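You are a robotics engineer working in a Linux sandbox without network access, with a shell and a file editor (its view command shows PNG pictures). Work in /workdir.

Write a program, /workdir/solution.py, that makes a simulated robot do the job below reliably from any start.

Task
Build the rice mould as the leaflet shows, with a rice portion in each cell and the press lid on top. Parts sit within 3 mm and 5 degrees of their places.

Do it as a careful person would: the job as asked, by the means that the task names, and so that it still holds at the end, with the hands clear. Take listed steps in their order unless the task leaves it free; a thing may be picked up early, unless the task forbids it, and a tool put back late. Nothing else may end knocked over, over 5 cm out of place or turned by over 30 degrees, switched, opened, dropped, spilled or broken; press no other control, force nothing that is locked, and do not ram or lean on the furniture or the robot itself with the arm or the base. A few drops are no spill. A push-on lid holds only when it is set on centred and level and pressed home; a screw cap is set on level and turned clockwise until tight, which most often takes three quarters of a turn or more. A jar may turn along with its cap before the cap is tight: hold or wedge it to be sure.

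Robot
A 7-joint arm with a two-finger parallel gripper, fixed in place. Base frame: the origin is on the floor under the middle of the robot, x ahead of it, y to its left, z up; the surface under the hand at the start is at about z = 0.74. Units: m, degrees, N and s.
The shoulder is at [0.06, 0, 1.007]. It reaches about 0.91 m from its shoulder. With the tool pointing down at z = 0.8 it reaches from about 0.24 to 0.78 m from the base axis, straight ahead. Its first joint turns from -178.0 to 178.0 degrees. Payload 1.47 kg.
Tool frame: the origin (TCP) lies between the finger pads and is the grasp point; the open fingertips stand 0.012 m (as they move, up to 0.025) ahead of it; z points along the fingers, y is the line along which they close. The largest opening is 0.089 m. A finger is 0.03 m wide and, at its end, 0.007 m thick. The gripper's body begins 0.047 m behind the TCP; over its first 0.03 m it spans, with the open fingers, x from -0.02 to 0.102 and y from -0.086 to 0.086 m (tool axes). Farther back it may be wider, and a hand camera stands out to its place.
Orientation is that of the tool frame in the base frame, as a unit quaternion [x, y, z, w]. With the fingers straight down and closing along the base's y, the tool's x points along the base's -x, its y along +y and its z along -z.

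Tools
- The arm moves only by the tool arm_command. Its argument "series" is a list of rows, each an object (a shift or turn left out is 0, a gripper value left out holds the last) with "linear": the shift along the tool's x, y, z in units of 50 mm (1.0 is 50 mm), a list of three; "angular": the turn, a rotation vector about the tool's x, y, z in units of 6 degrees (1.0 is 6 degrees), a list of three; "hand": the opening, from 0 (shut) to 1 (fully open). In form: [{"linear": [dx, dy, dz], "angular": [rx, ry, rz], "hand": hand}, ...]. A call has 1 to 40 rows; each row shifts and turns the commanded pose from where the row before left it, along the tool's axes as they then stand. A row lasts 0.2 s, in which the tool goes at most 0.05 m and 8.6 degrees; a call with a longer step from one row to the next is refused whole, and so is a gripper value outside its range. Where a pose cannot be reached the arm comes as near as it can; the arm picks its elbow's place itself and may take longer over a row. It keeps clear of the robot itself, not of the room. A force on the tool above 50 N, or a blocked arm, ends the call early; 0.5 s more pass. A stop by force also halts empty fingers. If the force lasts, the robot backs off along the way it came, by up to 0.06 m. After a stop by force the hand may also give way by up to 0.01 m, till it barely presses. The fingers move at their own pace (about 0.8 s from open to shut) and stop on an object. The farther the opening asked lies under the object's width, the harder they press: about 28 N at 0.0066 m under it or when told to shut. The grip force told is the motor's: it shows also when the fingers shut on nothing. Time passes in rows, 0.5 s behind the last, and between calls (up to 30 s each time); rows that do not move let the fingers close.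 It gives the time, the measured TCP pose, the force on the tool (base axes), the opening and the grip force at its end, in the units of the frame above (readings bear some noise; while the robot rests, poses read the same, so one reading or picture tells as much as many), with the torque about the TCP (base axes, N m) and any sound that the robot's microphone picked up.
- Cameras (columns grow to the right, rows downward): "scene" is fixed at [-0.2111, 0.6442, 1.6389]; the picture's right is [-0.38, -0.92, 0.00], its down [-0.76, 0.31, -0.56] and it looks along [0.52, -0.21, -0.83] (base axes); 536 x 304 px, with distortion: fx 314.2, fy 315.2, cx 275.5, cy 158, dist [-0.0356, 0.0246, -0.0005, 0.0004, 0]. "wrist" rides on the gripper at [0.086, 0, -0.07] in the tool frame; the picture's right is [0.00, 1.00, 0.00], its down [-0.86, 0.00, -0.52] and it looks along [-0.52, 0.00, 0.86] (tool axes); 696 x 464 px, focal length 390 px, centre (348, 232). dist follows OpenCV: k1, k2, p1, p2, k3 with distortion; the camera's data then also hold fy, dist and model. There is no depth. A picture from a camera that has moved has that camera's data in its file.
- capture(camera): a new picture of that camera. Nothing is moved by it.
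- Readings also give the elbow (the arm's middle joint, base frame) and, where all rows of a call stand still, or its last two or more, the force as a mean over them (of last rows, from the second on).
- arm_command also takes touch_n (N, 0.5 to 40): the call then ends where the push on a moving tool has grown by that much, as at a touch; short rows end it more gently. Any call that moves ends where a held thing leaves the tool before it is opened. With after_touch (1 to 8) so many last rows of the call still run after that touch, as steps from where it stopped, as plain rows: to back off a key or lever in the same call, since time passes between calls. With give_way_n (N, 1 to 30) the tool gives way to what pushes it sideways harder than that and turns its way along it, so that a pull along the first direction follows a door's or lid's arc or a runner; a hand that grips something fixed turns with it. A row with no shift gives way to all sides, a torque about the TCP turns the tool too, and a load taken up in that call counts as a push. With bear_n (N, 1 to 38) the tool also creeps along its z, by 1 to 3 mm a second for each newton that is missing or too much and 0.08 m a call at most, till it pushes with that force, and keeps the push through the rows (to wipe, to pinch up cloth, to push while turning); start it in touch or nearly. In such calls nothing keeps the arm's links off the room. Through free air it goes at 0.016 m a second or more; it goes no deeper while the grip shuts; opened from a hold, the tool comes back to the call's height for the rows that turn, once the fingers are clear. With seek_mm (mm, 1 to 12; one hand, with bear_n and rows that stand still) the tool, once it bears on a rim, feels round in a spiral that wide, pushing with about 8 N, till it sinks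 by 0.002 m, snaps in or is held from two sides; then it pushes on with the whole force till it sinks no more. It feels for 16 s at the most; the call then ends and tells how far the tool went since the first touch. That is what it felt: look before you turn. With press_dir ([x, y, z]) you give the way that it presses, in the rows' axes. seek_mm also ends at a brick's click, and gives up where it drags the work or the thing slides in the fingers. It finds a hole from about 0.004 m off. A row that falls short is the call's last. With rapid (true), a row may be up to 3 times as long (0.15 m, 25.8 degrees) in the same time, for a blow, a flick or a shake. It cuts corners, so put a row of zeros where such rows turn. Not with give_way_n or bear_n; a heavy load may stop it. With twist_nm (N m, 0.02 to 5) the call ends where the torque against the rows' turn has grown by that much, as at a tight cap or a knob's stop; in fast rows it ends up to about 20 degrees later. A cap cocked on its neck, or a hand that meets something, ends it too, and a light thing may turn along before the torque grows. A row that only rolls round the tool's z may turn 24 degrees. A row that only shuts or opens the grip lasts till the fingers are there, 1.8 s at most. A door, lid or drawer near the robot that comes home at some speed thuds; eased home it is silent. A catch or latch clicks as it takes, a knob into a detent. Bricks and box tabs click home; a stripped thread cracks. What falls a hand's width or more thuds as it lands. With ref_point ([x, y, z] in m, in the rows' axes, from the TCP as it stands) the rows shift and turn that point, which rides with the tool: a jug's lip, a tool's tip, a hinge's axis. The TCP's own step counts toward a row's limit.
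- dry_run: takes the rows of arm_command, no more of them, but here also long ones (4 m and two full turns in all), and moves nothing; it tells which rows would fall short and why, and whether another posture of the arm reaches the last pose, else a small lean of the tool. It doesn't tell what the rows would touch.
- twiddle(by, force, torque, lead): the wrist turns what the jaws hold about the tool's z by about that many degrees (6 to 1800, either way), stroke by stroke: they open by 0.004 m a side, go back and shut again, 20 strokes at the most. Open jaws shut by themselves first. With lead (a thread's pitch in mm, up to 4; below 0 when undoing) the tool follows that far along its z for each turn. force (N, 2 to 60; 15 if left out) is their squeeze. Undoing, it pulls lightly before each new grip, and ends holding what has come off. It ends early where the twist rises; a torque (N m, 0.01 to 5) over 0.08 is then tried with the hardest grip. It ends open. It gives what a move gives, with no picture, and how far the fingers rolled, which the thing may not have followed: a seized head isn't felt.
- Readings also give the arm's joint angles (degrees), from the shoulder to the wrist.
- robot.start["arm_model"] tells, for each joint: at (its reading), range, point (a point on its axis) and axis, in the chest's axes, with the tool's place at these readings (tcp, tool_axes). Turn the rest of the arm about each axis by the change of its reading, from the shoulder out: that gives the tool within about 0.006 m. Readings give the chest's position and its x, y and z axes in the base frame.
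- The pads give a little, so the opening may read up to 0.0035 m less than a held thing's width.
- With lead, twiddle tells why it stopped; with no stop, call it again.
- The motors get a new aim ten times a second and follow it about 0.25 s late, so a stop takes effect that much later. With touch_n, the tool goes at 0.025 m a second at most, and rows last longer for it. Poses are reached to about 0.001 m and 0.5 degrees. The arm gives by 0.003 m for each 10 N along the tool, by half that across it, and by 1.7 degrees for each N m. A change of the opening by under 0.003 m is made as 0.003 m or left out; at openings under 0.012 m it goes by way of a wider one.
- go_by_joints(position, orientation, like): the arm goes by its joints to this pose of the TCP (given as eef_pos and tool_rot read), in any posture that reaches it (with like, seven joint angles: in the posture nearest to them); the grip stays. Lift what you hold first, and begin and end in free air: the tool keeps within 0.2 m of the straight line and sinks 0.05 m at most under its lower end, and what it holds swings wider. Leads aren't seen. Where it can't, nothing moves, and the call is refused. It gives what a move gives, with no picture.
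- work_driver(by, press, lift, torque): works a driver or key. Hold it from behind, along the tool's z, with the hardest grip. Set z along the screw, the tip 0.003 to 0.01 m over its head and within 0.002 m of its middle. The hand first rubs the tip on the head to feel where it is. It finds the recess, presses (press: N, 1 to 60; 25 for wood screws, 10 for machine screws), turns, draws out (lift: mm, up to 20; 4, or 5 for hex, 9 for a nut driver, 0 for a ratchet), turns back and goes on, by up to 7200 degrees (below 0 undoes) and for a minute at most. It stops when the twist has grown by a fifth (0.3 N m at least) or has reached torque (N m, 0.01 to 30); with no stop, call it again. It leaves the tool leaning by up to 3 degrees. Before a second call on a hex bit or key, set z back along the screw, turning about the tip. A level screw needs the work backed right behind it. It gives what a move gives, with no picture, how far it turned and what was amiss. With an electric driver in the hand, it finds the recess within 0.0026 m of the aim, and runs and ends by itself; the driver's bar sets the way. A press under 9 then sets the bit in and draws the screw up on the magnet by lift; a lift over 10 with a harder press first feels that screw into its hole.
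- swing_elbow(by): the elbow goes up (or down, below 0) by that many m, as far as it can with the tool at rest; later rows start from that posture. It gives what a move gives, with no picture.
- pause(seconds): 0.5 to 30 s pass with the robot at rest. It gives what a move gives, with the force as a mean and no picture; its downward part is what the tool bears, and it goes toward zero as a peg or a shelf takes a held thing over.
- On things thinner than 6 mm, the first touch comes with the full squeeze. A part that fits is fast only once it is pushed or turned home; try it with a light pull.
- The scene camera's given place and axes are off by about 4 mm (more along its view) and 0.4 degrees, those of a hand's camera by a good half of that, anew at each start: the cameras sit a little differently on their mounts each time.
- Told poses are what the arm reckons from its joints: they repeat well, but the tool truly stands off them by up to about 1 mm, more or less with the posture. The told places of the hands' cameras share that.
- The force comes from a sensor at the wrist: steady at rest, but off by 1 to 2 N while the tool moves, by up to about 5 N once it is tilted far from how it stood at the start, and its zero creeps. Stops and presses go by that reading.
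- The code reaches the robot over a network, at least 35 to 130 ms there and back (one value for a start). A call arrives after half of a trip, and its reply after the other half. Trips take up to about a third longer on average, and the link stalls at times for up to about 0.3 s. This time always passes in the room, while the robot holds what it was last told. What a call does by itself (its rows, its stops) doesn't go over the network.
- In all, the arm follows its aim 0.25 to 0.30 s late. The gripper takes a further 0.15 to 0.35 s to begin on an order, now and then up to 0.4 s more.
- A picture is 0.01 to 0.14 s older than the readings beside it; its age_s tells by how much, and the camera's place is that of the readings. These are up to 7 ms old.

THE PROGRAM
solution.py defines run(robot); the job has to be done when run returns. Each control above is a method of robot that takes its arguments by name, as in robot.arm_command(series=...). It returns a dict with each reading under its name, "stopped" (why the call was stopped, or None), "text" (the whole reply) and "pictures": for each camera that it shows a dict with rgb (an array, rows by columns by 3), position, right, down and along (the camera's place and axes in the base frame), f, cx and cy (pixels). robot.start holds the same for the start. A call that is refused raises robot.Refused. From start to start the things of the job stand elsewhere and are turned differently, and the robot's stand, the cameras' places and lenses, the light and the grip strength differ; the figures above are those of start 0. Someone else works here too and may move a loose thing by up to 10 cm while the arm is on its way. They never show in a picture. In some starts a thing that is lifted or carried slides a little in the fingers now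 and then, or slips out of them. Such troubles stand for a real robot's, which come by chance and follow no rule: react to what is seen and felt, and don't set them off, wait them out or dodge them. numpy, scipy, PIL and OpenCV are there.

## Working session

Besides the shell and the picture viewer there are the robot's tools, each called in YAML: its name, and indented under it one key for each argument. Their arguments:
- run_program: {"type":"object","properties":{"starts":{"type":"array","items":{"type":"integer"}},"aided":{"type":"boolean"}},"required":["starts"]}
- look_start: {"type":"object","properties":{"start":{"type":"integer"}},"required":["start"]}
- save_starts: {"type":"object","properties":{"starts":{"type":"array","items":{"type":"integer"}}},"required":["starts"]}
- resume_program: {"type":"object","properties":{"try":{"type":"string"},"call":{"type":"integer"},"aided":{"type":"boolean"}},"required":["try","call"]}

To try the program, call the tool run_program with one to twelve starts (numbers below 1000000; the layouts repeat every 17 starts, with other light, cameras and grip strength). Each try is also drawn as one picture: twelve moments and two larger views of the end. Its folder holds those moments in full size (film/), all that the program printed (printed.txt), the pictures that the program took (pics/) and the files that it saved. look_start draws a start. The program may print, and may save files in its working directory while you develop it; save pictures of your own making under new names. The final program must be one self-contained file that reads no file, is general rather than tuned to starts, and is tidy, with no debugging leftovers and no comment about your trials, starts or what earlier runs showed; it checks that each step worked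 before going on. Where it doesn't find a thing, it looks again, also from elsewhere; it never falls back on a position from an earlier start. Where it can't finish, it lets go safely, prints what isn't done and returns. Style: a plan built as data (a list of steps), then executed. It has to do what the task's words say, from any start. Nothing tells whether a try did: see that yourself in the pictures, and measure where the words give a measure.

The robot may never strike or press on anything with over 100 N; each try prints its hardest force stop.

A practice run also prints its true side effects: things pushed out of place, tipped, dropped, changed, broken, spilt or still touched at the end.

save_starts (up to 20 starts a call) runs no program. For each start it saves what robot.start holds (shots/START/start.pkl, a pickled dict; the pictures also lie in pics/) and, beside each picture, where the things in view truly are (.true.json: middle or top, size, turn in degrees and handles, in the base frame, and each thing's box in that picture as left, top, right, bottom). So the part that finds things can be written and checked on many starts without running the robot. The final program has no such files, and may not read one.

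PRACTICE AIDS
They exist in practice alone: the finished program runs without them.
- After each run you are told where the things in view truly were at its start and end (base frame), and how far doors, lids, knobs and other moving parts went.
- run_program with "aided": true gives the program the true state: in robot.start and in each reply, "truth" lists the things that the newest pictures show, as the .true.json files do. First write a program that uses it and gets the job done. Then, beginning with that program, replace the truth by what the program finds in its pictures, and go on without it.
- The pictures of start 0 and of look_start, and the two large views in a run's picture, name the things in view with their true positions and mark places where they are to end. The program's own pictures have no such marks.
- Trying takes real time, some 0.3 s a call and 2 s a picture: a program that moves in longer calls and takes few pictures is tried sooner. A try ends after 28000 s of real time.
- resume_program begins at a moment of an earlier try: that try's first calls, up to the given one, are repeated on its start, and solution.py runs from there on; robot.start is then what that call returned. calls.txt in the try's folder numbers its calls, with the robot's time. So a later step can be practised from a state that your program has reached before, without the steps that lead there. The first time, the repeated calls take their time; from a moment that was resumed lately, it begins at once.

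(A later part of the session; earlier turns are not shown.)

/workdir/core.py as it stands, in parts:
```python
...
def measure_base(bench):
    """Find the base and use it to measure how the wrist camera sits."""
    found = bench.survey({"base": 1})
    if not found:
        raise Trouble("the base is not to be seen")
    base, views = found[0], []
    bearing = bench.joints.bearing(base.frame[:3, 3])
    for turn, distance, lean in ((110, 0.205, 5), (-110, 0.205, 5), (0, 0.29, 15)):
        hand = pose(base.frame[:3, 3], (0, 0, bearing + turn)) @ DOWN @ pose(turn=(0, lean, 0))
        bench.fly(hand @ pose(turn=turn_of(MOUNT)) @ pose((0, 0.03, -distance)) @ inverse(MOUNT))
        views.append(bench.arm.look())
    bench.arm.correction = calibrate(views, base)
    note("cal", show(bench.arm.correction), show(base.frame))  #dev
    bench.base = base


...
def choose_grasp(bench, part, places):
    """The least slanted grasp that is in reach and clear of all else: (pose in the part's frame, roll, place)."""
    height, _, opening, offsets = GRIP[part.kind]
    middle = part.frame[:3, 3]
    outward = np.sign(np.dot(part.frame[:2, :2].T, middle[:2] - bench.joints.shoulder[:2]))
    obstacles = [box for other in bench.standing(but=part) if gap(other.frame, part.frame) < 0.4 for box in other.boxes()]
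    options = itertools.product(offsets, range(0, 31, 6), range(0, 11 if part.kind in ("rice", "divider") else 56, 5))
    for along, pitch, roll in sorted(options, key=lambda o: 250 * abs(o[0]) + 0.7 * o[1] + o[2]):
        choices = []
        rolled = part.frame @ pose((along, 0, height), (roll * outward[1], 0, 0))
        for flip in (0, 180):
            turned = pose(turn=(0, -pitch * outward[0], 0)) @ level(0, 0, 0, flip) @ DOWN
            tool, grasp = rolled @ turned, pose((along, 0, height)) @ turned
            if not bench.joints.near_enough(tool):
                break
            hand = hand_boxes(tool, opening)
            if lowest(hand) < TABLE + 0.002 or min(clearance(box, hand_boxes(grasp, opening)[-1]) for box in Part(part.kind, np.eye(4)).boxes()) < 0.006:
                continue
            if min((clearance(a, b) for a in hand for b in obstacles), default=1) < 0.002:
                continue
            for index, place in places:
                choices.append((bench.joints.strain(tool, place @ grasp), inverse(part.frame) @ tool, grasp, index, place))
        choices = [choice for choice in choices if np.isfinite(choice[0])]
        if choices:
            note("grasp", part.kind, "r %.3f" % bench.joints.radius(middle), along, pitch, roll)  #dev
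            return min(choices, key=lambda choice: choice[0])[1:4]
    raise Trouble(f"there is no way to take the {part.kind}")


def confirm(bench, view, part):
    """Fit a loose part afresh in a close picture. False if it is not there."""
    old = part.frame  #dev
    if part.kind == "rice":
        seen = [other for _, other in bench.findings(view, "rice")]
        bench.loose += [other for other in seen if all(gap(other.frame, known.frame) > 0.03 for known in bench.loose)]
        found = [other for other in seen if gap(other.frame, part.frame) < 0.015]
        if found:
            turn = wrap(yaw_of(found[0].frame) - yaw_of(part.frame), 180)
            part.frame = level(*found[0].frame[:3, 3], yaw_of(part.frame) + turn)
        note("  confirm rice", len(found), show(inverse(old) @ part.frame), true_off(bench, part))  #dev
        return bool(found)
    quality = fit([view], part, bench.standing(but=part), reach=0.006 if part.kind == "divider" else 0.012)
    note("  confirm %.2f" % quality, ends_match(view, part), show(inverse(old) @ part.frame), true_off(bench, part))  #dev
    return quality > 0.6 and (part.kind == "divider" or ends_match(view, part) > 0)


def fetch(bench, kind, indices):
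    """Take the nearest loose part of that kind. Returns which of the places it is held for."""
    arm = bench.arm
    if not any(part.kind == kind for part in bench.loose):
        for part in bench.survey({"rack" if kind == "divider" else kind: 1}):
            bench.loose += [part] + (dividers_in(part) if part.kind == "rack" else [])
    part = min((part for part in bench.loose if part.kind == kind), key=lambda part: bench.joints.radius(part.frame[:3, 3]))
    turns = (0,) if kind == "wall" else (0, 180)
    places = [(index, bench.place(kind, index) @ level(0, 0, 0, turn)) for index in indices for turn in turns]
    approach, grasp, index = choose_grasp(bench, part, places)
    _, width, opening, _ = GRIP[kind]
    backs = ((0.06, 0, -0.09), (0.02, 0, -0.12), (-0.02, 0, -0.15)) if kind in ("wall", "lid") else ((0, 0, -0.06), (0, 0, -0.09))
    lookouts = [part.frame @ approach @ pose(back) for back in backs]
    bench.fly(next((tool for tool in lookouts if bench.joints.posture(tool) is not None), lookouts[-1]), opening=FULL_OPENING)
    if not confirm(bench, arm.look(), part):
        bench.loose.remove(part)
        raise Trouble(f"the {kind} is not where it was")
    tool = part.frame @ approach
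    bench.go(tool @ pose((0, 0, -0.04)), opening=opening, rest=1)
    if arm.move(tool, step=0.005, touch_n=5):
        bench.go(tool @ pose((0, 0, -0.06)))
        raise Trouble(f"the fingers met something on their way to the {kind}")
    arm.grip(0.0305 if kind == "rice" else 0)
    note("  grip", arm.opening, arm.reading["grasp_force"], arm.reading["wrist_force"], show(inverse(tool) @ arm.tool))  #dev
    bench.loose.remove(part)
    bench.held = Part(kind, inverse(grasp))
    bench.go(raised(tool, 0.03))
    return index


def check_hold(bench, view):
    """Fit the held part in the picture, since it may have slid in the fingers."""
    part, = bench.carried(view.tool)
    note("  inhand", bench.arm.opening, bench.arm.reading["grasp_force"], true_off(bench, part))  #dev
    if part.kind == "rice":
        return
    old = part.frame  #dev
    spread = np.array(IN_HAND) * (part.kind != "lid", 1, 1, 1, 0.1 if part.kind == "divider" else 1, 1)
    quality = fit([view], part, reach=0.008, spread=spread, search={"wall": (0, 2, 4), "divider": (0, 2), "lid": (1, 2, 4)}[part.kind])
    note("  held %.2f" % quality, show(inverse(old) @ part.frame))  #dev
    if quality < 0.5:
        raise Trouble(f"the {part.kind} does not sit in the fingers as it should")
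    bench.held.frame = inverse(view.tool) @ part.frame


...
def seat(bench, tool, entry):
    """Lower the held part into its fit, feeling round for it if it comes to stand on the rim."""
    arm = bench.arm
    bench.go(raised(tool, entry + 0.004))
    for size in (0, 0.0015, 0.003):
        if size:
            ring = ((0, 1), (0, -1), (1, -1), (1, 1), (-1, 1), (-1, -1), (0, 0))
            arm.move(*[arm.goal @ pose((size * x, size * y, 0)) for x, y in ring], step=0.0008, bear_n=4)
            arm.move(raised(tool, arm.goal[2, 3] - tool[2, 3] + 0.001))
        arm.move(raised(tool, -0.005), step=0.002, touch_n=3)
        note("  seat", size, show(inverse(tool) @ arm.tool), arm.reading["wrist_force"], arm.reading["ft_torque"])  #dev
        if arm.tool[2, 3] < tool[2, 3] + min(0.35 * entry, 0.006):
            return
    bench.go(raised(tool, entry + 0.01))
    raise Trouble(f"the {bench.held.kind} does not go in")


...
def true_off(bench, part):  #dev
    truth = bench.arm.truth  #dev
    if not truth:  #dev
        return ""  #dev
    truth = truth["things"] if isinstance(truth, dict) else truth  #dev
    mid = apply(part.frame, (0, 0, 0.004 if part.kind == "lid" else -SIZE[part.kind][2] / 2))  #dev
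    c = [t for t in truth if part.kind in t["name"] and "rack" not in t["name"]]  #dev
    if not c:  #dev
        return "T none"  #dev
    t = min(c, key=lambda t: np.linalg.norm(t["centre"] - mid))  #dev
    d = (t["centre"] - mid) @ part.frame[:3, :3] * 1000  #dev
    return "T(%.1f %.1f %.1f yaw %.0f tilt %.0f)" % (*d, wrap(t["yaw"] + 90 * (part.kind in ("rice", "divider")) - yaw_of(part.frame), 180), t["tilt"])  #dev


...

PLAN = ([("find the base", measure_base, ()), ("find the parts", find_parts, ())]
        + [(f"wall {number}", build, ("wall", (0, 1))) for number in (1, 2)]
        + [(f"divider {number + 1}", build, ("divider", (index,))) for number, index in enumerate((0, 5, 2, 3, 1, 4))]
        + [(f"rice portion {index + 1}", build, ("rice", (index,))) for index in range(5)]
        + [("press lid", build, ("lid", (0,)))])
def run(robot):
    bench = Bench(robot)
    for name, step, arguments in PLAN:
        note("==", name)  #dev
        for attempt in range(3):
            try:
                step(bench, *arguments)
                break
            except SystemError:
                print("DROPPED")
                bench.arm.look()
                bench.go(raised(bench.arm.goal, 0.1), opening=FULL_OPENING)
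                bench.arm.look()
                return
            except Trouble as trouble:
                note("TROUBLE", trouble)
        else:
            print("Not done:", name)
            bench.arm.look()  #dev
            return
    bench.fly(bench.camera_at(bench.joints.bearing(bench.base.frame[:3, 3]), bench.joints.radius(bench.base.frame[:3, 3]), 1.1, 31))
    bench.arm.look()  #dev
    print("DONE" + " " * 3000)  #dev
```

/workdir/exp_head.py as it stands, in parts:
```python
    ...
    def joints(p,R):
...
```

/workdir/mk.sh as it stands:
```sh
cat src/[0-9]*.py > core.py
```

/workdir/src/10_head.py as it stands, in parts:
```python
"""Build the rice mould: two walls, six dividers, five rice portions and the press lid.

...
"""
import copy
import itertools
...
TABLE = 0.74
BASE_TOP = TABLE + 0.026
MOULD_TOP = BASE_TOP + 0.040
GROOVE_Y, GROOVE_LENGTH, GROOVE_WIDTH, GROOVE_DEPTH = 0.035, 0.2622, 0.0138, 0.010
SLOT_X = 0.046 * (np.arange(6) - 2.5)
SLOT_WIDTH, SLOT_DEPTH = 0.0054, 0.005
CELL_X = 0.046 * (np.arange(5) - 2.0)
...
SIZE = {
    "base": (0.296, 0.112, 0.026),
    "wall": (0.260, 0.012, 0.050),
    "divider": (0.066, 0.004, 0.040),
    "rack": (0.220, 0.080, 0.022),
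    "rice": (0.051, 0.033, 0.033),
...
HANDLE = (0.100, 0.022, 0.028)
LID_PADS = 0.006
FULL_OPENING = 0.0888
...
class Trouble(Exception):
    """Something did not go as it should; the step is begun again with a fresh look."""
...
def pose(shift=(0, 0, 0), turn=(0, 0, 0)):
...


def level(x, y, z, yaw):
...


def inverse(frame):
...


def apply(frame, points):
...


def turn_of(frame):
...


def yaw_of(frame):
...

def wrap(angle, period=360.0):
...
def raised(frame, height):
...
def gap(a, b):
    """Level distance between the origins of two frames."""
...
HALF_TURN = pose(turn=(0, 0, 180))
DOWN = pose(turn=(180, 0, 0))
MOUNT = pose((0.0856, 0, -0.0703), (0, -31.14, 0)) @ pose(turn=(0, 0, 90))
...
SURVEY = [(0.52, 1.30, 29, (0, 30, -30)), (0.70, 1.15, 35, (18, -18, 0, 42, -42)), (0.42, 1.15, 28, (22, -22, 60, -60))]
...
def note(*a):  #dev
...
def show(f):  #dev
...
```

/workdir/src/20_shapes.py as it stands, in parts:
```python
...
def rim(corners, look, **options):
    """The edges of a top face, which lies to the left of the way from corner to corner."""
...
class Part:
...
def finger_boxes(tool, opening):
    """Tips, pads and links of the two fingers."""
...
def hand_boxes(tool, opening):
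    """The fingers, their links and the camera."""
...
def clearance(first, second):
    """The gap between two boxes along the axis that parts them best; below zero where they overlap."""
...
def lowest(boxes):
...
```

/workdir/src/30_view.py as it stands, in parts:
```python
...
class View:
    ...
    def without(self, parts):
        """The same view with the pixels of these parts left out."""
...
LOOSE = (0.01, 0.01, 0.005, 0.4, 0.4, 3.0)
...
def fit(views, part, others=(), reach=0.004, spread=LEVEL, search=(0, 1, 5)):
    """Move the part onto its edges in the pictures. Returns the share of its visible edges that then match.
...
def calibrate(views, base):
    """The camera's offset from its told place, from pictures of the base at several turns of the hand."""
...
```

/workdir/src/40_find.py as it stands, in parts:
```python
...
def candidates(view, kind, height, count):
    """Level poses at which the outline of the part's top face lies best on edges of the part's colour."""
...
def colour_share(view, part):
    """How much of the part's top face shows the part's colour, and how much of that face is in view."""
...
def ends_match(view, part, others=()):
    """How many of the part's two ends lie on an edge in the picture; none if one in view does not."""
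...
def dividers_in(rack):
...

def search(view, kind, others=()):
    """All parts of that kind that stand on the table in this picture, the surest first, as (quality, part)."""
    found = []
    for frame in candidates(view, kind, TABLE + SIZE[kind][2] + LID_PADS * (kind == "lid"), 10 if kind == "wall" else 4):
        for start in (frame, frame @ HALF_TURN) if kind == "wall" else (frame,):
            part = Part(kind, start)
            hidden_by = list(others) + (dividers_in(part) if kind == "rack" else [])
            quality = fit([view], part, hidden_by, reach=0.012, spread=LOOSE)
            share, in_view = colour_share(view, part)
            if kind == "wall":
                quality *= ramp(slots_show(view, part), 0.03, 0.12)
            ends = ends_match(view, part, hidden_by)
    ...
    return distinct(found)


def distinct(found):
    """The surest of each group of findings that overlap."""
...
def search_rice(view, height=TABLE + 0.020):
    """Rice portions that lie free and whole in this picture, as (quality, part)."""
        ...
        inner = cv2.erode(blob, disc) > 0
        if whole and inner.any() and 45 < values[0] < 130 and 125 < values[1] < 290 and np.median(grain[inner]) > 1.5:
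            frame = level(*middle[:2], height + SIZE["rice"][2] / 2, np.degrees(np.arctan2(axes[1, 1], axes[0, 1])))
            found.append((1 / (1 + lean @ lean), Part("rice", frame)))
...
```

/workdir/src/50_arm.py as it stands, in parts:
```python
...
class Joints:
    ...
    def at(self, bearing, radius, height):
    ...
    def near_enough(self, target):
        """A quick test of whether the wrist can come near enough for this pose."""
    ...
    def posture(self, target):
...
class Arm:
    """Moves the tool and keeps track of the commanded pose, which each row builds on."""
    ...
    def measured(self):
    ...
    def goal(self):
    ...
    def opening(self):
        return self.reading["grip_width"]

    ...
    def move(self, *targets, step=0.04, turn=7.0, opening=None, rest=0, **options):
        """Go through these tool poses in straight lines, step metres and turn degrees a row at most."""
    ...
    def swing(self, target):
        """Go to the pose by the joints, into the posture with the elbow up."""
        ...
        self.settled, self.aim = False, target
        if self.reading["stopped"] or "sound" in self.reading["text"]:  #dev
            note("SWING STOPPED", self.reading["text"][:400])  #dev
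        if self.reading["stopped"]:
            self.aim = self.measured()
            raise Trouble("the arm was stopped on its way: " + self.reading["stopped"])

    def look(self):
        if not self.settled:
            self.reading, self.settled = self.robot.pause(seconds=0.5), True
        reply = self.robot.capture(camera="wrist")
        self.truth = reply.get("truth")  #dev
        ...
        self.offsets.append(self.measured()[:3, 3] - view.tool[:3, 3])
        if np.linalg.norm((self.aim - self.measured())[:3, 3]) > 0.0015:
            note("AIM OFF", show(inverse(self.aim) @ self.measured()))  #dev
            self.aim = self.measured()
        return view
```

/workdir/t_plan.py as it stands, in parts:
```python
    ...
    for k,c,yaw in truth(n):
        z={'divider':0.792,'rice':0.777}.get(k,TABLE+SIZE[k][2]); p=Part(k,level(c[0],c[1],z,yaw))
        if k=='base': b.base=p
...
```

```bash
cd /workdir && python3 - <<'E'
import re
def sub(f,a,b,n=1):
    s=open(f).read(); assert a in s,(f,a); open(f,'w').write(s.replace(a,b,n))
# rice
sub('src/40_find.py','''        if whole and inner.any() and 45 < values[0] < 130 and 125 < values[1] < 290 and np.median(grain[inner]) > 1.5:
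''','''        if not (whole and inner.any() and 45 < values[0] < 130 and 125 < values[1] < 290):
            continue
        red, green, _ = np.median(view.rgb[inner], axis=0)
        if np.median(grain[inner]) > 1.3 and red < 1.13 * green and green > 0.8 * view.grey:
''')
sub('src/40_find.py','''def search(view, kind, others=()):
    """All parts of that kind that stand on the table in this picture, the surest first, as (quality, part)."""
    found = []
    for frame in candidates(view, kind, TABLE + SIZE[kind][2] + LID_PADS * (kind == "lid"), 10 if kind == "wall" else 4):
''','''def search(view, kind, floor=TABLE, others=()):
    """All parts of that kind that stand at this height in the picture, the surest first, as (quality, part)."""
    found = []
    for frame in candidates(view, kind, floor + SIZE[kind][2] + LID_PADS * (kind == "lid"), 10 if kind == "wall" else 4):
''')
# arm
sub('src/50_arm.py','''    def look(self):
        if not self.settled:
            self.reading, self.settled = self.robot.pause(seconds=0.5), True
        reply''','''    def rest(self):
        """Let the arm come to rest in free air, and go on from where it truly stands."""
        if not self.settled:
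            self.reading, self.settled = self.robot.pause(seconds=0.5), True
        if np.linalg.norm((self.aim - self.measured())[:3, 3]) > 0.0008:
            note("aim off", show(inverse(self.aim) @ self.measured()))  #dev
            self.aim = self.measured()

    def look(self):
        self.rest()
        reply''')
sub('src/50_arm.py','''        if np.linalg.norm((self.aim - self.measured())[:3, 3]) > 0.0015:
            note("AIM OFF", show(inverse(self.aim) @ self.measured()))  #dev
            self.aim = self.measured()
''','')
sub('src/50_arm.py','''        if self.reading["stopped"] or "sound" in self.reading["text"]:  #dev
            note("SWING STOPPED", self.reading["text"][:400])  #dev
''','''        if self.reading["stopped"] or "sound" in self.reading["text"]:  #dev
            note("SWING STOPPED", self.reading["eef_pos"], [l for l in self.reading["text"].splitlines() if "sound" in l])  #dev
        if np.linalg.norm((self.aim - self.measured())[:3, 3]) > 0.0015:  #dev
            note("swing res", show(inverse(self.aim) @ self.measured()), self.reading["text"][-200:].replace("\\n", "|"))  #dev
''')
E
cat > src/60_bench.py <<'E'

# ---------------------------------------------------------------- the work table

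def place_of(kind, index):
    """Where the leaflet puts a part, in the frame of the base."""
    height = MOULD_TOP - BASE_TOP
    if kind == "wall":
        return level(0, 0, 0, 180 * index) @ level(0, GROOVE_Y, height, 0)
    if kind == "divider":
        return level(SLOT_X[index], 0, height, 90)
    if kind == "rice":
        return level(CELL_X[index], 0, SIZE["rice"][2], 90)
    return level(0, 0, height + SIZE["lid"][2], 0)


def covers(part, point, margin=0.0):
    return bool(np.all(np.abs(apply(inverse(part.frame), point)[:2]) < np.array(SIZE[part.kind][:2]) / 2 + margin))


class Bench:
    """What is known to lie where, and the moves and looks that the steps are made of."""

    def __init__(self, robot):
        self.arm = Arm(robot)
        self.joints = self.arm.joints
        scene = robot.start["pictures"]["scene"]
        eye, along = np.array(scene["position"]), np.array(scene["along"])
        self.ahead = self.joints.bearing(eye + along * (TABLE - eye[2]) / along[2])
        self.base = None
        self.loose = []
        self.built = {}
        self.held = None
        self.bound_for = None

    def standing(self, but=None):
        """All parts known to be on the table or in the mould."""
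        parts = [part for part in self.loose if part is not but]
        if self.base:
            parts += [self.base] + [Part(kind, self.base.frame @ frame) for (kind, _), frame in self.built.items()]
        return parts

    def carried(self, tool):
        return [Part(self.held.kind, tool @ self.held.frame)] if self.held else []

    def spare(self, kind):
        return [part for part in self.loose if part.kind == kind]

    # Moving

    def above(self, tool):
        """The pose raised until the hand and its load pass over everything."""
        boxes = hand_boxes(tool, 0.03) + [box for part in self.carried(tool) for box in part.boxes()]
        top = MOULD_TOP + (SIZE["lid"][2] + HANDLE[2] if ("lid", 0) in self.built else 0)
        return raised(tool, max(0.0, top + 0.03 - lowest(boxes)))

    def drawn_in(self, tool):
        """The pose drawn back from the leaflet, which stands behind the parts."""
        point = tool[:3, 3]
        if point[2] > 1.08:
            return tool
        inside = self.joints.at(self.joints.bearing(point), min(self.joints.radius(point), 0.6), point[2])
        return pose(inside - point) @ tool

    def fly(self, target, opening=None):
        arm, here = self.arm, self.arm.goal
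        if gap(here, target) < 0.11 and np.linalg.norm(turn_of(inverse(here) @ target)) < 25:
            return self.go(self.above(here), self.above(target), target, opening=opening)
        self.go(self.above(here), self.drawn_in(self.above(here)), opening=opening)
        arm.swing(self.drawn_in(self.above(target)))
        self.go(self.above(target), target)

    def go(self, *targets, **options):
        """Move through free air."""
        stopped = self.arm.move(*targets, step=0.03 if self.held else 0.04, **options)
        if stopped:
            raise Trouble("a move was stopped: " + stopped)

    # Looking

    def camera_at(self, bearing, radius, height, lean):
        return pose(self.joints.at(bearing, radius, height), (0, 0, bearing)) @ DOWN @ pose(turn=(0, lean, 0)) @ pose(-MOUNT[:3, 3])

    def camera_over(self, point, height=1.12):
        """A tool pose from which the surroundings of a point on the table are in view."""
        distance = self.joints.radius(point)
        radius = np.clip(distance - 0.03, 0.36, 0.62)
        lean = 24 + np.degrees(np.arctan2(distance - radius, height - TABLE))
        return self.camera_at(self.joints.bearing(point), radius, height, lean)

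    def findings(self, view, kind):
        view = view.without(self.carried(view.tool))
        if kind == "rice":
            found = search_rice(view)
        elif kind == "base" and self.built:
            walls = search(view, "wall", MOULD_TOP - SIZE["wall"][2])
            frames = [(quality, wall.frame @ inverse(place_of("wall", index))) for quality, wall in walls for index in (0, 1)
                      if ("wall", index) in self.built]
            found = [(quality, Part(kind, frame)) for quality, frame in frames
                     if abs(wrap(yaw_of(frame) - yaw_of(self.base.frame))) < 90 and colour_share(view, Part(kind, frame))[0] > 0.15]
        else:
            found = search(view, kind)
        return [(quality, part) for quality, part in found if kind == "base" or not covers(self.base, part.frame[:3, 3], -0.01)]

    def survey(self, wanted, near=None):
        """Look over the table, from more and more places, until these numbers of parts are found."""
        found = {kind: [] for kind in wanted}
        rings = [[self.camera_at(self.ahead + turn, *ring) for turn in turns] for *ring, turns in SURVEY]
        for ring in ([] if near is None else [[self.camera_over(near)]]) + rings:
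            for tool in ring:
                missing = [kind for kind in wanted if sum(quality > 0.75 for quality, _ in found[kind]) < wanted[kind]]
                if missing:
                    self.fly(tool, opening=None if self.held else FULL_OPENING)
                    view = self.arm.look()
                    for kind in missing:
                        found[kind] = distinct(found[kind] + self.findings(view, kind))
            if all(len(found[kind]) >= wanted[kind] for kind in wanted):
                break
        note("survey", {k: [round(float(q), 2) for q, _ in v] for k, v in found.items()})  #dev
        return [part for kind in wanted for _, part in found[kind][:2 if kind == "wall" else 5 if kind == "rice" else 1]]

    def restock(self, wanted, near=None):
        """Forget where the parts of these kinds were, and find them anew."""
        stale = list(wanted) + (["divider"] if "rack" in wanted else [])
        self.loose = [part for part in self.loose if part.kind not in stale]
        for part in self.survey(wanted, near):
            self.loose += [part] + (dividers_in(part) if part.kind == "rack" else [])

    def track(self, view, reach=0.004):
        """Bring the poses of the base and of the walls in it up to date. False if they are not there."""
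        walls = {index: Part(kind, self.base.frame @ frame) for (kind, index), frame in self.built.items() if kind == "wall"}
        load, base = self.carried(view.tool), Part("base", self.base.frame)
        qualities = [fit([view], wall, load, reach) for wall in walls.values()]
        implied = [inverse(base.frame) @ wall.frame @ inverse(place_of("wall", index)) for index, wall in walls.items()]
        if len(walls) == 2:
            base.frame = base.frame @ level(*sum(implied)[:2, 3] / 2, 0, (yaw_of(implied[0]) + yaw_of(implied[1])) / 2)
            qualities.append(float(gap(*implied) < 0.004))
        elif walls:
            if gap(implied[0], np.eye(4)) > 0.002:
                base.frame = base.frame @ implied[0]
            fit([view], base, load + list(walls.values()), 0.002, spread=(0, 0.002, 0, 0, 0, 0.3), search=(1,))
        else:
            qualities.append(fit([view], base, load, reach))
        note("  track", np.round(qualities, 2), show(inverse(self.base.frame) @ base.frame), *map(show, implied))  #dev
        if min(qualities) < 0.6:
            return False
        self.base = base
        for index, wall in walls.items():
            self.built["wall", index] = inverse(base.frame) @ wall.frame
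        return True

    def follow_base(self, view):
        """Track the base in a close picture; if it has been moved, find it again."""
        if self.track(view) or self.track(view, reach=0.012):
            return
        for base in self.survey({"base": 1}, near=self.base.frame[:3, 3]):
            turned = abs(wrap(yaw_of(base.frame) - yaw_of(self.base.frame))) > 90
            self.base = Part("base", base.frame @ HALF_TURN if turned else base.frame)
        raise Trouble("the base is not where it was")

    def place(self, kind, index):
        """Where a part has to go. A divider goes by the slots of the walls as they stand."""
        if kind != "divider":
            return self.base.frame @ place_of(kind, index)
        ends = [apply(self.base.frame @ self.built["wall", side], (x, SLOT_DEPTH - SIZE["wall"][1] / 2, 0))
                for side, x in enumerate((SLOT_X[index], -SLOT_X[index]))]
        return level(*(ends[0] + ends[1]) / 2, np.degrees(np.arctan2(*(ends[0] - ends[1])[1::-1])))
E
cat > src/70_steps.py <<'E'

# ---------------------------------------------------------------- taking a part

# For each kind: the height of the grip's top over the part's top, the width between the pads, how deep the
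# fingertips may bite, how far along the part it may be taken, and the greatest roll of the hand.
Grip = collections.namedtuple("Grip", "top width bites offsets roll")
GRIP = {
    "wall": Grip(0.0, 0.012, (0.033, 0.027, 0.021), (0, 0.02, -0.02, 0.04, -0.04, 0.07, -0.07, 0.10, -0.10), 55),
    "divider": Grip(0.0, 0.004, (0.025, 0.020), (0,), 30),
    "rice": Grip(0.0, 0.033, (0.016,), (0,), 20),
    "lid": Grip(HANDLE[2], 0.022, (0.024, 0.021, 0.018), (0, 0.025, -0.025), 45),
}
Grasp = collections.namedtuple("Grasp", "approach opening hold index")
SLACK = 0.015
RICE_SQUEEZE = 0.0305
TIP = 0.025


def choose_grasp(bench, part, places):
    """The least slanted grasp that is in reach and clear of all else.

    Its approach is the tool's pose in the part's frame as the fingers shut. A hand that is rolled to reach far
    rolls the part along as it shuts, so the pose in which the part is then held has no roll.
    """
    grip, middle = GRIP[part.kind], part.frame[:3, 3]
    outward = np.where(np.dot(part.frame[:2, :2].T, middle[:2] - bench.joints.shoulder[:2]) < 0, -1, 1)
    obstacles = [box for other in bench.standing(but=part) if gap(other.frame, part.frame) < 0.4 for box in other.boxes()]
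    obstacles += part.boxes()[:1] if part.kind == "lid" else []
    options = itertools.product(grip.offsets, range(0, 31, 6), range(0, grip.roll + 1, 5), grip.bites)
    for along, pitch, roll, bite in sorted(options, key=lambda o: 250 * abs(o[0]) + 0.7 * o[1] + o[2] - 700 * o[3]):
        span = grip.width * np.cos(np.radians(roll)) + bite * np.sin(np.radians(roll))
        near_tip = pose((along, -outward[1] * grip.width / 2, grip.top - bite), (roll * outward[1], 0, 0))
        choices = []
        for flip in (0, 180):
            turned = pose(turn=(0, -pitch * outward[0], 0)) @ level(0, 0, 0, flip) @ DOWN
            approach = near_tip @ pose((0, outward[1] * span / 2, TIP)) @ turned
            hold, tool = pose((along, 0, grip.top - bite + TIP)) @ turned, part.frame @ approach
            if not bench.joints.near_enough(tool):
                break
            hand, camera = hand_boxes(tool, span + SLACK), hand_boxes(part.frame @ hold, grip.width)[-1]
            if lowest(hand) < TABLE + 0.002 or min(clearance(box, camera) for box in part.boxes()) < 0.006:
                continue
            if min((clearance(a, b) for a in hand for b in obstacles), default=1) < 0.002:
                continue
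            choices += [(bench.joints.strain(tool, place @ hold), Grasp(approach, span + SLACK, hold, index)) for index, place in places]
        strain, grasp = min(choices, key=lambda choice: choice[0], default=(np.inf, None))
        if np.isfinite(strain):
            note("grasp", part.kind, "r %.3f" % bench.joints.radius(middle), along, pitch, roll, round(grip.bites[0] - bite, 3))  #dev
            return grasp
    raise Trouble(f"there is no way to take the {part.kind}")


def confirm(bench, view, part):
    """Fit a loose part afresh in a close picture. False if it is not there."""
    old = part.frame  #dev
    if part.kind == "rice":
        seen = [other for _, other in bench.findings(view, "rice")]
        bench.loose += [other for other in seen if all(gap(other.frame, known.frame) > 0.03 for known in bench.spare("rice"))]
        found = [other for other in seen if gap(other.frame, part.frame) < 0.015]
        if found:
            turn = wrap(yaw_of(found[0].frame) - yaw_of(part.frame), 180)
            part.frame = level(*found[0].frame[:3, 3], yaw_of(part.frame) + turn)
        note("  confirm rice", len(found), show(inverse(old) @ part.frame), true_off(bench, part))  #dev
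        return bool(found)
    quality = fit([view], part, bench.standing(but=part), reach=0.006 if part.kind == "divider" else 0.012)
    note("  confirm %.2f" % quality, ends_match(view, part), "%.2f" % colour_share(view, part)[0], show(inverse(old) @ part.frame), true_off(bench, part))  #dev
    return quality > 0.55 and (part.kind == "divider" or ends_match(view, part) > 0)


def holds(bench, kind):
    """Whether the fingers stand as they should on a part of that kind."""
    reading = bench.arm.reading
    return abs(reading["grip_width"] - GRIP[kind].width) < 0.003 and reading["grasp_force"] > 1.0


def look_again(bench, kind, near=None):
    """Find the parts of that kind that are not built in yet."""
    left = {"wall": 2, "rice": 5}.get(kind, 1) - sum(built == kind and kind != "divider" for built, _ in bench.built)
    bench.restock({"rack" if kind == "divider" else kind: min(left, 3)}, near)


def fetch(bench, kind, indices):
    """Take the nearest loose part of that kind, for one of these places."""
    arm = bench.arm
    if not bench.spare(kind):
        look_again(bench, kind)
    if not bench.spare(kind):
        raise Trouble(f"no {kind} is to be seen")
    part = min(bench.spare(kind), key=lambda part: bench.joints.radius(part.frame[:3, 3]))
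    turns = (0,) if kind == "wall" else (0, 180)
    grasp = choose_grasp(bench, part, [(index, bench.place(kind, index) @ level(0, 0, 0, turn)) for index in indices for turn in turns])
    backs = ((0.06, 0, -0.09), (0.02, 0, -0.12), (-0.02, 0, -0.15)) if kind in ("wall", "lid") else ((0, 0, -0.06), (0, 0, -0.09))
    lookouts = [part.frame @ grasp.approach @ pose(back) for back in backs]
    bench.fly(next((tool for tool in lookouts if bench.joints.posture(tool) is not None), lookouts[-1]), opening=FULL_OPENING)
    if not confirm(bench, arm.look(), part):
        dump(bench, kind)  #dev
        look_again(bench, kind, near=part.frame[:3, 3])
        raise Trouble(f"the {kind} is not where it was")
    tool = part.frame @ grasp.approach
    before = tool @ pose((0, 0, -0.04))
    bench.go(before, opening=grasp.opening, rest=2)
    arm.rest()
    if arm.move(before, tool, step=0.005, touch_n=3 if kind == "rice" else 5):
        bench.go(before)
        raise Trouble(f"the fingers met something on their way to the {kind}")
    arm.grip(RICE_SQUEEZE if kind == "rice" else 0)
    note("  grip", arm.opening, arm.reading["grasp_force"], arm.reading["wrist_force"], show(inverse(tool) @ arm.tool))  #dev
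    bench.loose.remove(part)
    bench.held, bench.bound_for = Part(kind, inverse(grasp.hold)), grasp.index
    bench.go(raised(tool, 0.03))
    if not holds(bench, kind):
        raise Trouble(f"the {kind} is not in the fingers")


# ---------------------------------------------------------------- putting a part in

# How a part may have slid in the fingers: the spread of each pose component, and the components searched.
IN_HAND = {
    "wall": ((0.005, 0.001, 0.004, 0.1, 4.0, 0.5), (0, 2, 4)),
    "divider": ((0.005, 0.001, 0.004, 0.1, 0.4, 0.5), (0, 2)),
    "lid": ((0, 0.0002, 0.004, 0.1, 4.0, 0.3), (2, 4)),
}
# Where the hand stops to look on its way in: ahead of, beside and above its place.
STATIONS = {"wall": ((0.07, 0, 0.07), (0, 0, 0.02)), "divider": ((0, 0, 0.055),), "rice": ((0, 0, 0.06),), "lid": ((0, 0.13, 0.08),)}
ENTRY = {"wall": GROOVE_DEPTH, "divider": SIZE["divider"][2], "lid": LID_PADS}


def check_hold(bench, view):
    """Fit the held part in the picture, since it may have slid in the fingers."""
    held, = bench.carried(view.tool)
    note("  inhand", bench.arm.opening, bench.arm.reading["grasp_force"], true_off(bench, held))  #dev
    if not holds(bench, held.kind):
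        raise Trouble(f"the {held.kind} is not in the fingers")
    if held.kind == "rice":
        return
    best, frame = 0.0, None
    for slide in np.arange(0, GRIP[held.kind].bites[0] + 0.002, 0.008):
        part = Part(held.kind, raised(held.frame, -slide))
        quality = fit([view], part, (), 0.008, *IN_HAND[held.kind]) - 3 * slide
        if quality > best:
            best, frame = quality, part.frame
        if best > 0.85:
            break
    note("  held %.2f" % best, show(inverse(held.frame) @ frame), true_off(bench, Part(held.kind, frame)))  #dev
    if best < 0.5:
        raise Trouble(f"the {held.kind} does not sit in the fingers as it should")
    bench.held.frame = inverse(view.tool) @ frame


def tool_for(bench, kind, index):
    """The tool pose that brings the held part to its place, the easier way round."""
    turns = (0,) if kind == "wall" else (0, 180)
    tools = [bench.place(kind, index) @ level(0, 0, 0, turn) @ inverse(bench.held.frame) for turn in turns]
    return min(tools, key=bench.joints.strain)


def feel(bench, *targets, **options):
    """Move until a touch. Raises if the held part is gone."""
    stopped = bench.arm.move(*targets, **options)
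    if not holds(bench, bench.held.kind):
        raise Trouble(f"the {bench.held.kind} has left the fingers")
    return stopped


def seat(bench, tool, entry):
    """Lower the held part into its fit, feeling round for it if it comes to stand on the rim."""
    arm = bench.arm
    bench.go(raised(tool, entry + 0.008))
    for size in (0, 0.0015, 0.003):
        if size:
            ring = ((0, 1), (0, -1), (1, -1), (1, 1), (-1, 1), (-1, -1), (0, 0))
            feel(bench, *[arm.goal @ pose((size * x, size * y, 0)) for x, y in ring], step=0.0008, bear_n=4)
            feel(bench, raised(tool, arm.goal[2, 3] - tool[2, 3] + 0.001))
        feel(bench, raised(tool, -0.005), step=0.002, touch_n=3)
        note("  seat", size, show(inverse(tool) @ arm.tool), arm.reading["wrist_force"], arm.reading["ft_torque"])  #dev
        if arm.tool[2, 3] < tool[2, 3] + min(0.4 * entry, 0.006):
            return
    bench.go(raised(tool, entry + 0.01))
    raise Trouble(f"the {bench.held.kind} does not go in")


def centre_lid(bench):
    """The lid's pads have play in the cells: feel for both ends of it, along and across, and stop in the middle."""
    arm = bench.arm
    middle = raised(arm.goal, 0.002)
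    for axis, play in ((bench.base.frame[:3, 0], 0.003), (bench.base.frame[:3, 1], 0.0075)):
        ends = []
        for sign in (1, -1):
            feel(bench, middle, step=0.002, rest=2)
            if feel(bench, pose(sign * (2 * play + 0.003) * axis) @ middle, step=0.0007, touch_n=2.5):
                ends.append((arm.tool - middle)[:3, 3] @ axis)
            note("  centre", show(inverse(middle) @ arm.tool), np.round(np.array(arm.reading["wrist_force"]) @ bench.base.frame[:3, :3], 1))  #dev
        if len(ends) == 2 and abs(ends[0] - ends[1] - 2 * play) < 0.004:
            middle = pose(np.mean(ends) * axis) @ middle
    feel(bench, middle, step=0.002, rest=2)
    feel(bench, raised(middle, -0.006), step=0.001, touch_n=2)


def put(bench):
    """Bring the held part to its place and let go of it."""
    arm, kind, index = bench.arm, bench.held.kind, bench.bound_for
    for ahead, aside, height in STATIONS[kind]:
        tool = tool_for(bench, kind, index)
        bench.fly(pose(level(0, 0, 0, yaw_of(tool))[:3, :3] @ (ahead, aside, height)) @ tool)
        view = arm.look()
        check_hold(bench, view)
        bench.follow_base(view)
    tool = tool_for(bench, kind, index)
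    if kind == "rice":
        tool = raised(tool, MOULD_TOP + 0.002 - lowest(finger_boxes(tool, RICE_SQUEEZE)))
        bench.go(raised(tool, 0.025))
        if feel(bench, tool, step=0.004, touch_n=2) and arm.tool[2, 3] > tool[2, 3] + 0.003:
            raise Trouble("the rice portion does not go in")
    elif kind == "lid":
        bench.go(raised(tool, 0.08))
        seat(bench, tool, ENTRY[kind])
        centre_lid(bench)
    else:
        seat(bench, tool, ENTRY[kind])
    arm.grip(GRIP[kind].width + (0.007 if kind == "rice" else SLACK))
    bench.held = None
    bench.go(raised(arm.goal, 0.05))
    bench.go(arm.goal, opening=FULL_OPENING, rest=4)
    view = arm.look()
    part = Part(kind, bench.place(kind, index))
    if kind != "rice":  #dev
        q = fit([view], part, bench.standing(), 0.003, LOOSE)  #dev
        note("  check %.2f" % q, show(inverse(bench.place(kind, index)) @ part.frame))  #dev
    bench.built[kind, index] = place_of(kind, index)
    note("  placed", true_off(bench, Part(kind, bench.base.frame @ place_of(kind, index))))  #dev


def true_off(bench, part):  #dev
    truth = bench.arm.truth  #dev
    if not truth:  #dev
        return ""  #dev
    truth = truth["things"] if isinstance(truth, dict) else truth  #dev
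    mid = apply(part.frame, (0, 0, 0.004 if part.kind == "lid" else -SIZE[part.kind][2] / 2))  #dev
    c = [t for t in truth if part.kind in t["name"] and "rack" not in t["name"]]  #dev
    if not c:  #dev
        return "T none"  #dev
    t = min(c, key=lambda t: np.linalg.norm(t["centre"] - mid))  #dev
    d = (t["centre"] - mid) @ part.frame[:3, :3] * 1000  #dev
    return "T(%.1f %.1f %.1f yaw %.0f tilt %.0f)" % (*d, wrap(t["yaw"] + 90 * (part.kind in ("rice", "divider")) - yaw_of(part.frame), 180), t["tilt"])  #dev
def dump(bench, kind):  #dev
    truth = bench.arm.truth or []  #dev
    truth = truth["things"] if isinstance(truth, dict) else truth  #dev
    note("  TRUTH", [(t["name"][-7:], t["centre"], t["yaw"], t["tilt"]) for t in truth if kind in t["name"]])  #dev


# ---------------------------------------------------------------- steps

def measure_base(bench):
    """Find the base and use it to measure how the wrist camera sits."""
    found = bench.survey({"base": 1})
    if not found:
        raise Trouble("the base is not to be seen")
    base, views = found[0], []
    bearing = bench.joints.bearing(base.frame[:3, 3])
    for turn, distance, lean in ((110, 0.205, 5), (-110, 0.205, 5), (0, 0.29, 15)):
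        hand = pose(base.frame[:3, 3], (0, 0, bearing + turn)) @ DOWN @ pose(turn=(0, lean, 0))
        bench.fly(hand @ pose(turn=turn_of(MOUNT)) @ pose((0, 0.03, -distance)) @ inverse(MOUNT))
        views.append(bench.arm.look())
    bench.arm.correction = calibrate(views, base)
    note("cal", show(bench.arm.correction), show(base.frame))  #dev
    bench.base = base


def find_parts(bench):
    bench.restock({"wall": 2, "rack": 1, "rice": 3, "lid": 1})


def build(bench, kind, indices):
    if bench.held and not holds(bench, kind):
        bench.held = None
        spot = bench.arm.tool[:3, 3]
        note("LOST", kind, spot, "from base", np.round(apply(inverse(bench.base.frame), spot), 3))  #dev
        bench.fly(bench.camera_over(spot, 1.05), opening=FULL_OPENING)  #dev
        bench.arm.look()  #dev
        dump(bench, kind)  #dev
        raise SystemError  #dev
    if not bench.held:
        fetch(bench, kind, [index for index in indices if (kind, index) not in bench.built])
    put(bench)


PLAN = ([("find the base", measure_base, ()), ("find the parts", find_parts, ())]
        + [(f"wall {number}", build, ("wall", (0, 1))) for number in (1, 2)]
        + [(f"divider {number + 1}", build, ("divider", (index,))) for number, index in enumerate((0, 5, 2, 3, 1, 4))]
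        + [(f"rice portion {index + 1}", build, ("rice", (index,))) for index in range(5)]
        + [("press lid", build, ("lid", (0,)))])


def run(robot):
    bench = Bench(robot)
    for name, step, arguments in PLAN:
        note("==", name)  #dev
        for attempt in range(3):
            try:
                step(bench, *arguments)
                break
            except SystemError:
                print("DROPPED" + " " * 3000)
                return
            except Trouble as trouble:
                note("TROUBLE", trouble)
        else:
            print("Not done:", name + " " * 3000)
            return
    for turn in (0, 180):  #dev
        bench.fly(bench.base.frame @ level(0, 0, 0, turn) @ pose((0.10, 0, 0.19)) @ DOWN)  #dev
        bench.arm.look()  #dev
    dump(bench, "l")  #dev
    print("DONE" + " " * 3000)  #dev
E
sed -i 's/^import copy/import collections\nimport copy/' src/10_head.py
sed -i "s/z={'divider':0.792,'rice':0.777}/z={'divider':0.792,'rice':0.777,'lid':0.76}/" t_plan.py
sh mk.sh; python3 t_plan.py
```

```text
0 0.3s wall r 0.762 0 12 5 0.0; rice r 0.724 0 6 0 0.0; rice r 0.734 0 0 5 0.0;
1 0.3s 
2 0.3s wall r 0.783 0 6 15 0.0;
3 0.2s wall r 0.738 0 12 0 0.0;
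4 0.2s wall r 0.722 0 6 0 0.0;
5 0.3s 
6 0.3s wall r 0.772 0 0 15 0.0; wall r 0.869 0.07 24 15 0.0; lid r 0.729 0 0 5 0.0;
7 0.2s lid r 0.746 0 6 5 0.0;
8 0.3s 
9 0.3s wall r 0.806 0 30 5 0.0; wall r 0.863 0 6 40 0.0; lid r 0.803 0 0 20 0.003;
10 0.3s wall r 0.724 0 6 0 0.0; rice r 0.742 0 12 0 0.0; rice r 0.757 0 18 0 0.0; lid r 0.766 0 0 15 0.003;
11 0.3s rice r 0.747 0 12 0 0.0;
12 0.3s 
13 0.3s wall r 0.785 0 0 20 0.0;
14 0.3s 
15 0.3s wall r 0.798 0 6 20 0.0; lid r 0.719 0 6 0 0.0;
16 0.2s lid r 0.724 0 6 0 0.0;
```

```bash
cd /workdir && cp core.py solution.py
```

```text
(no output)
```

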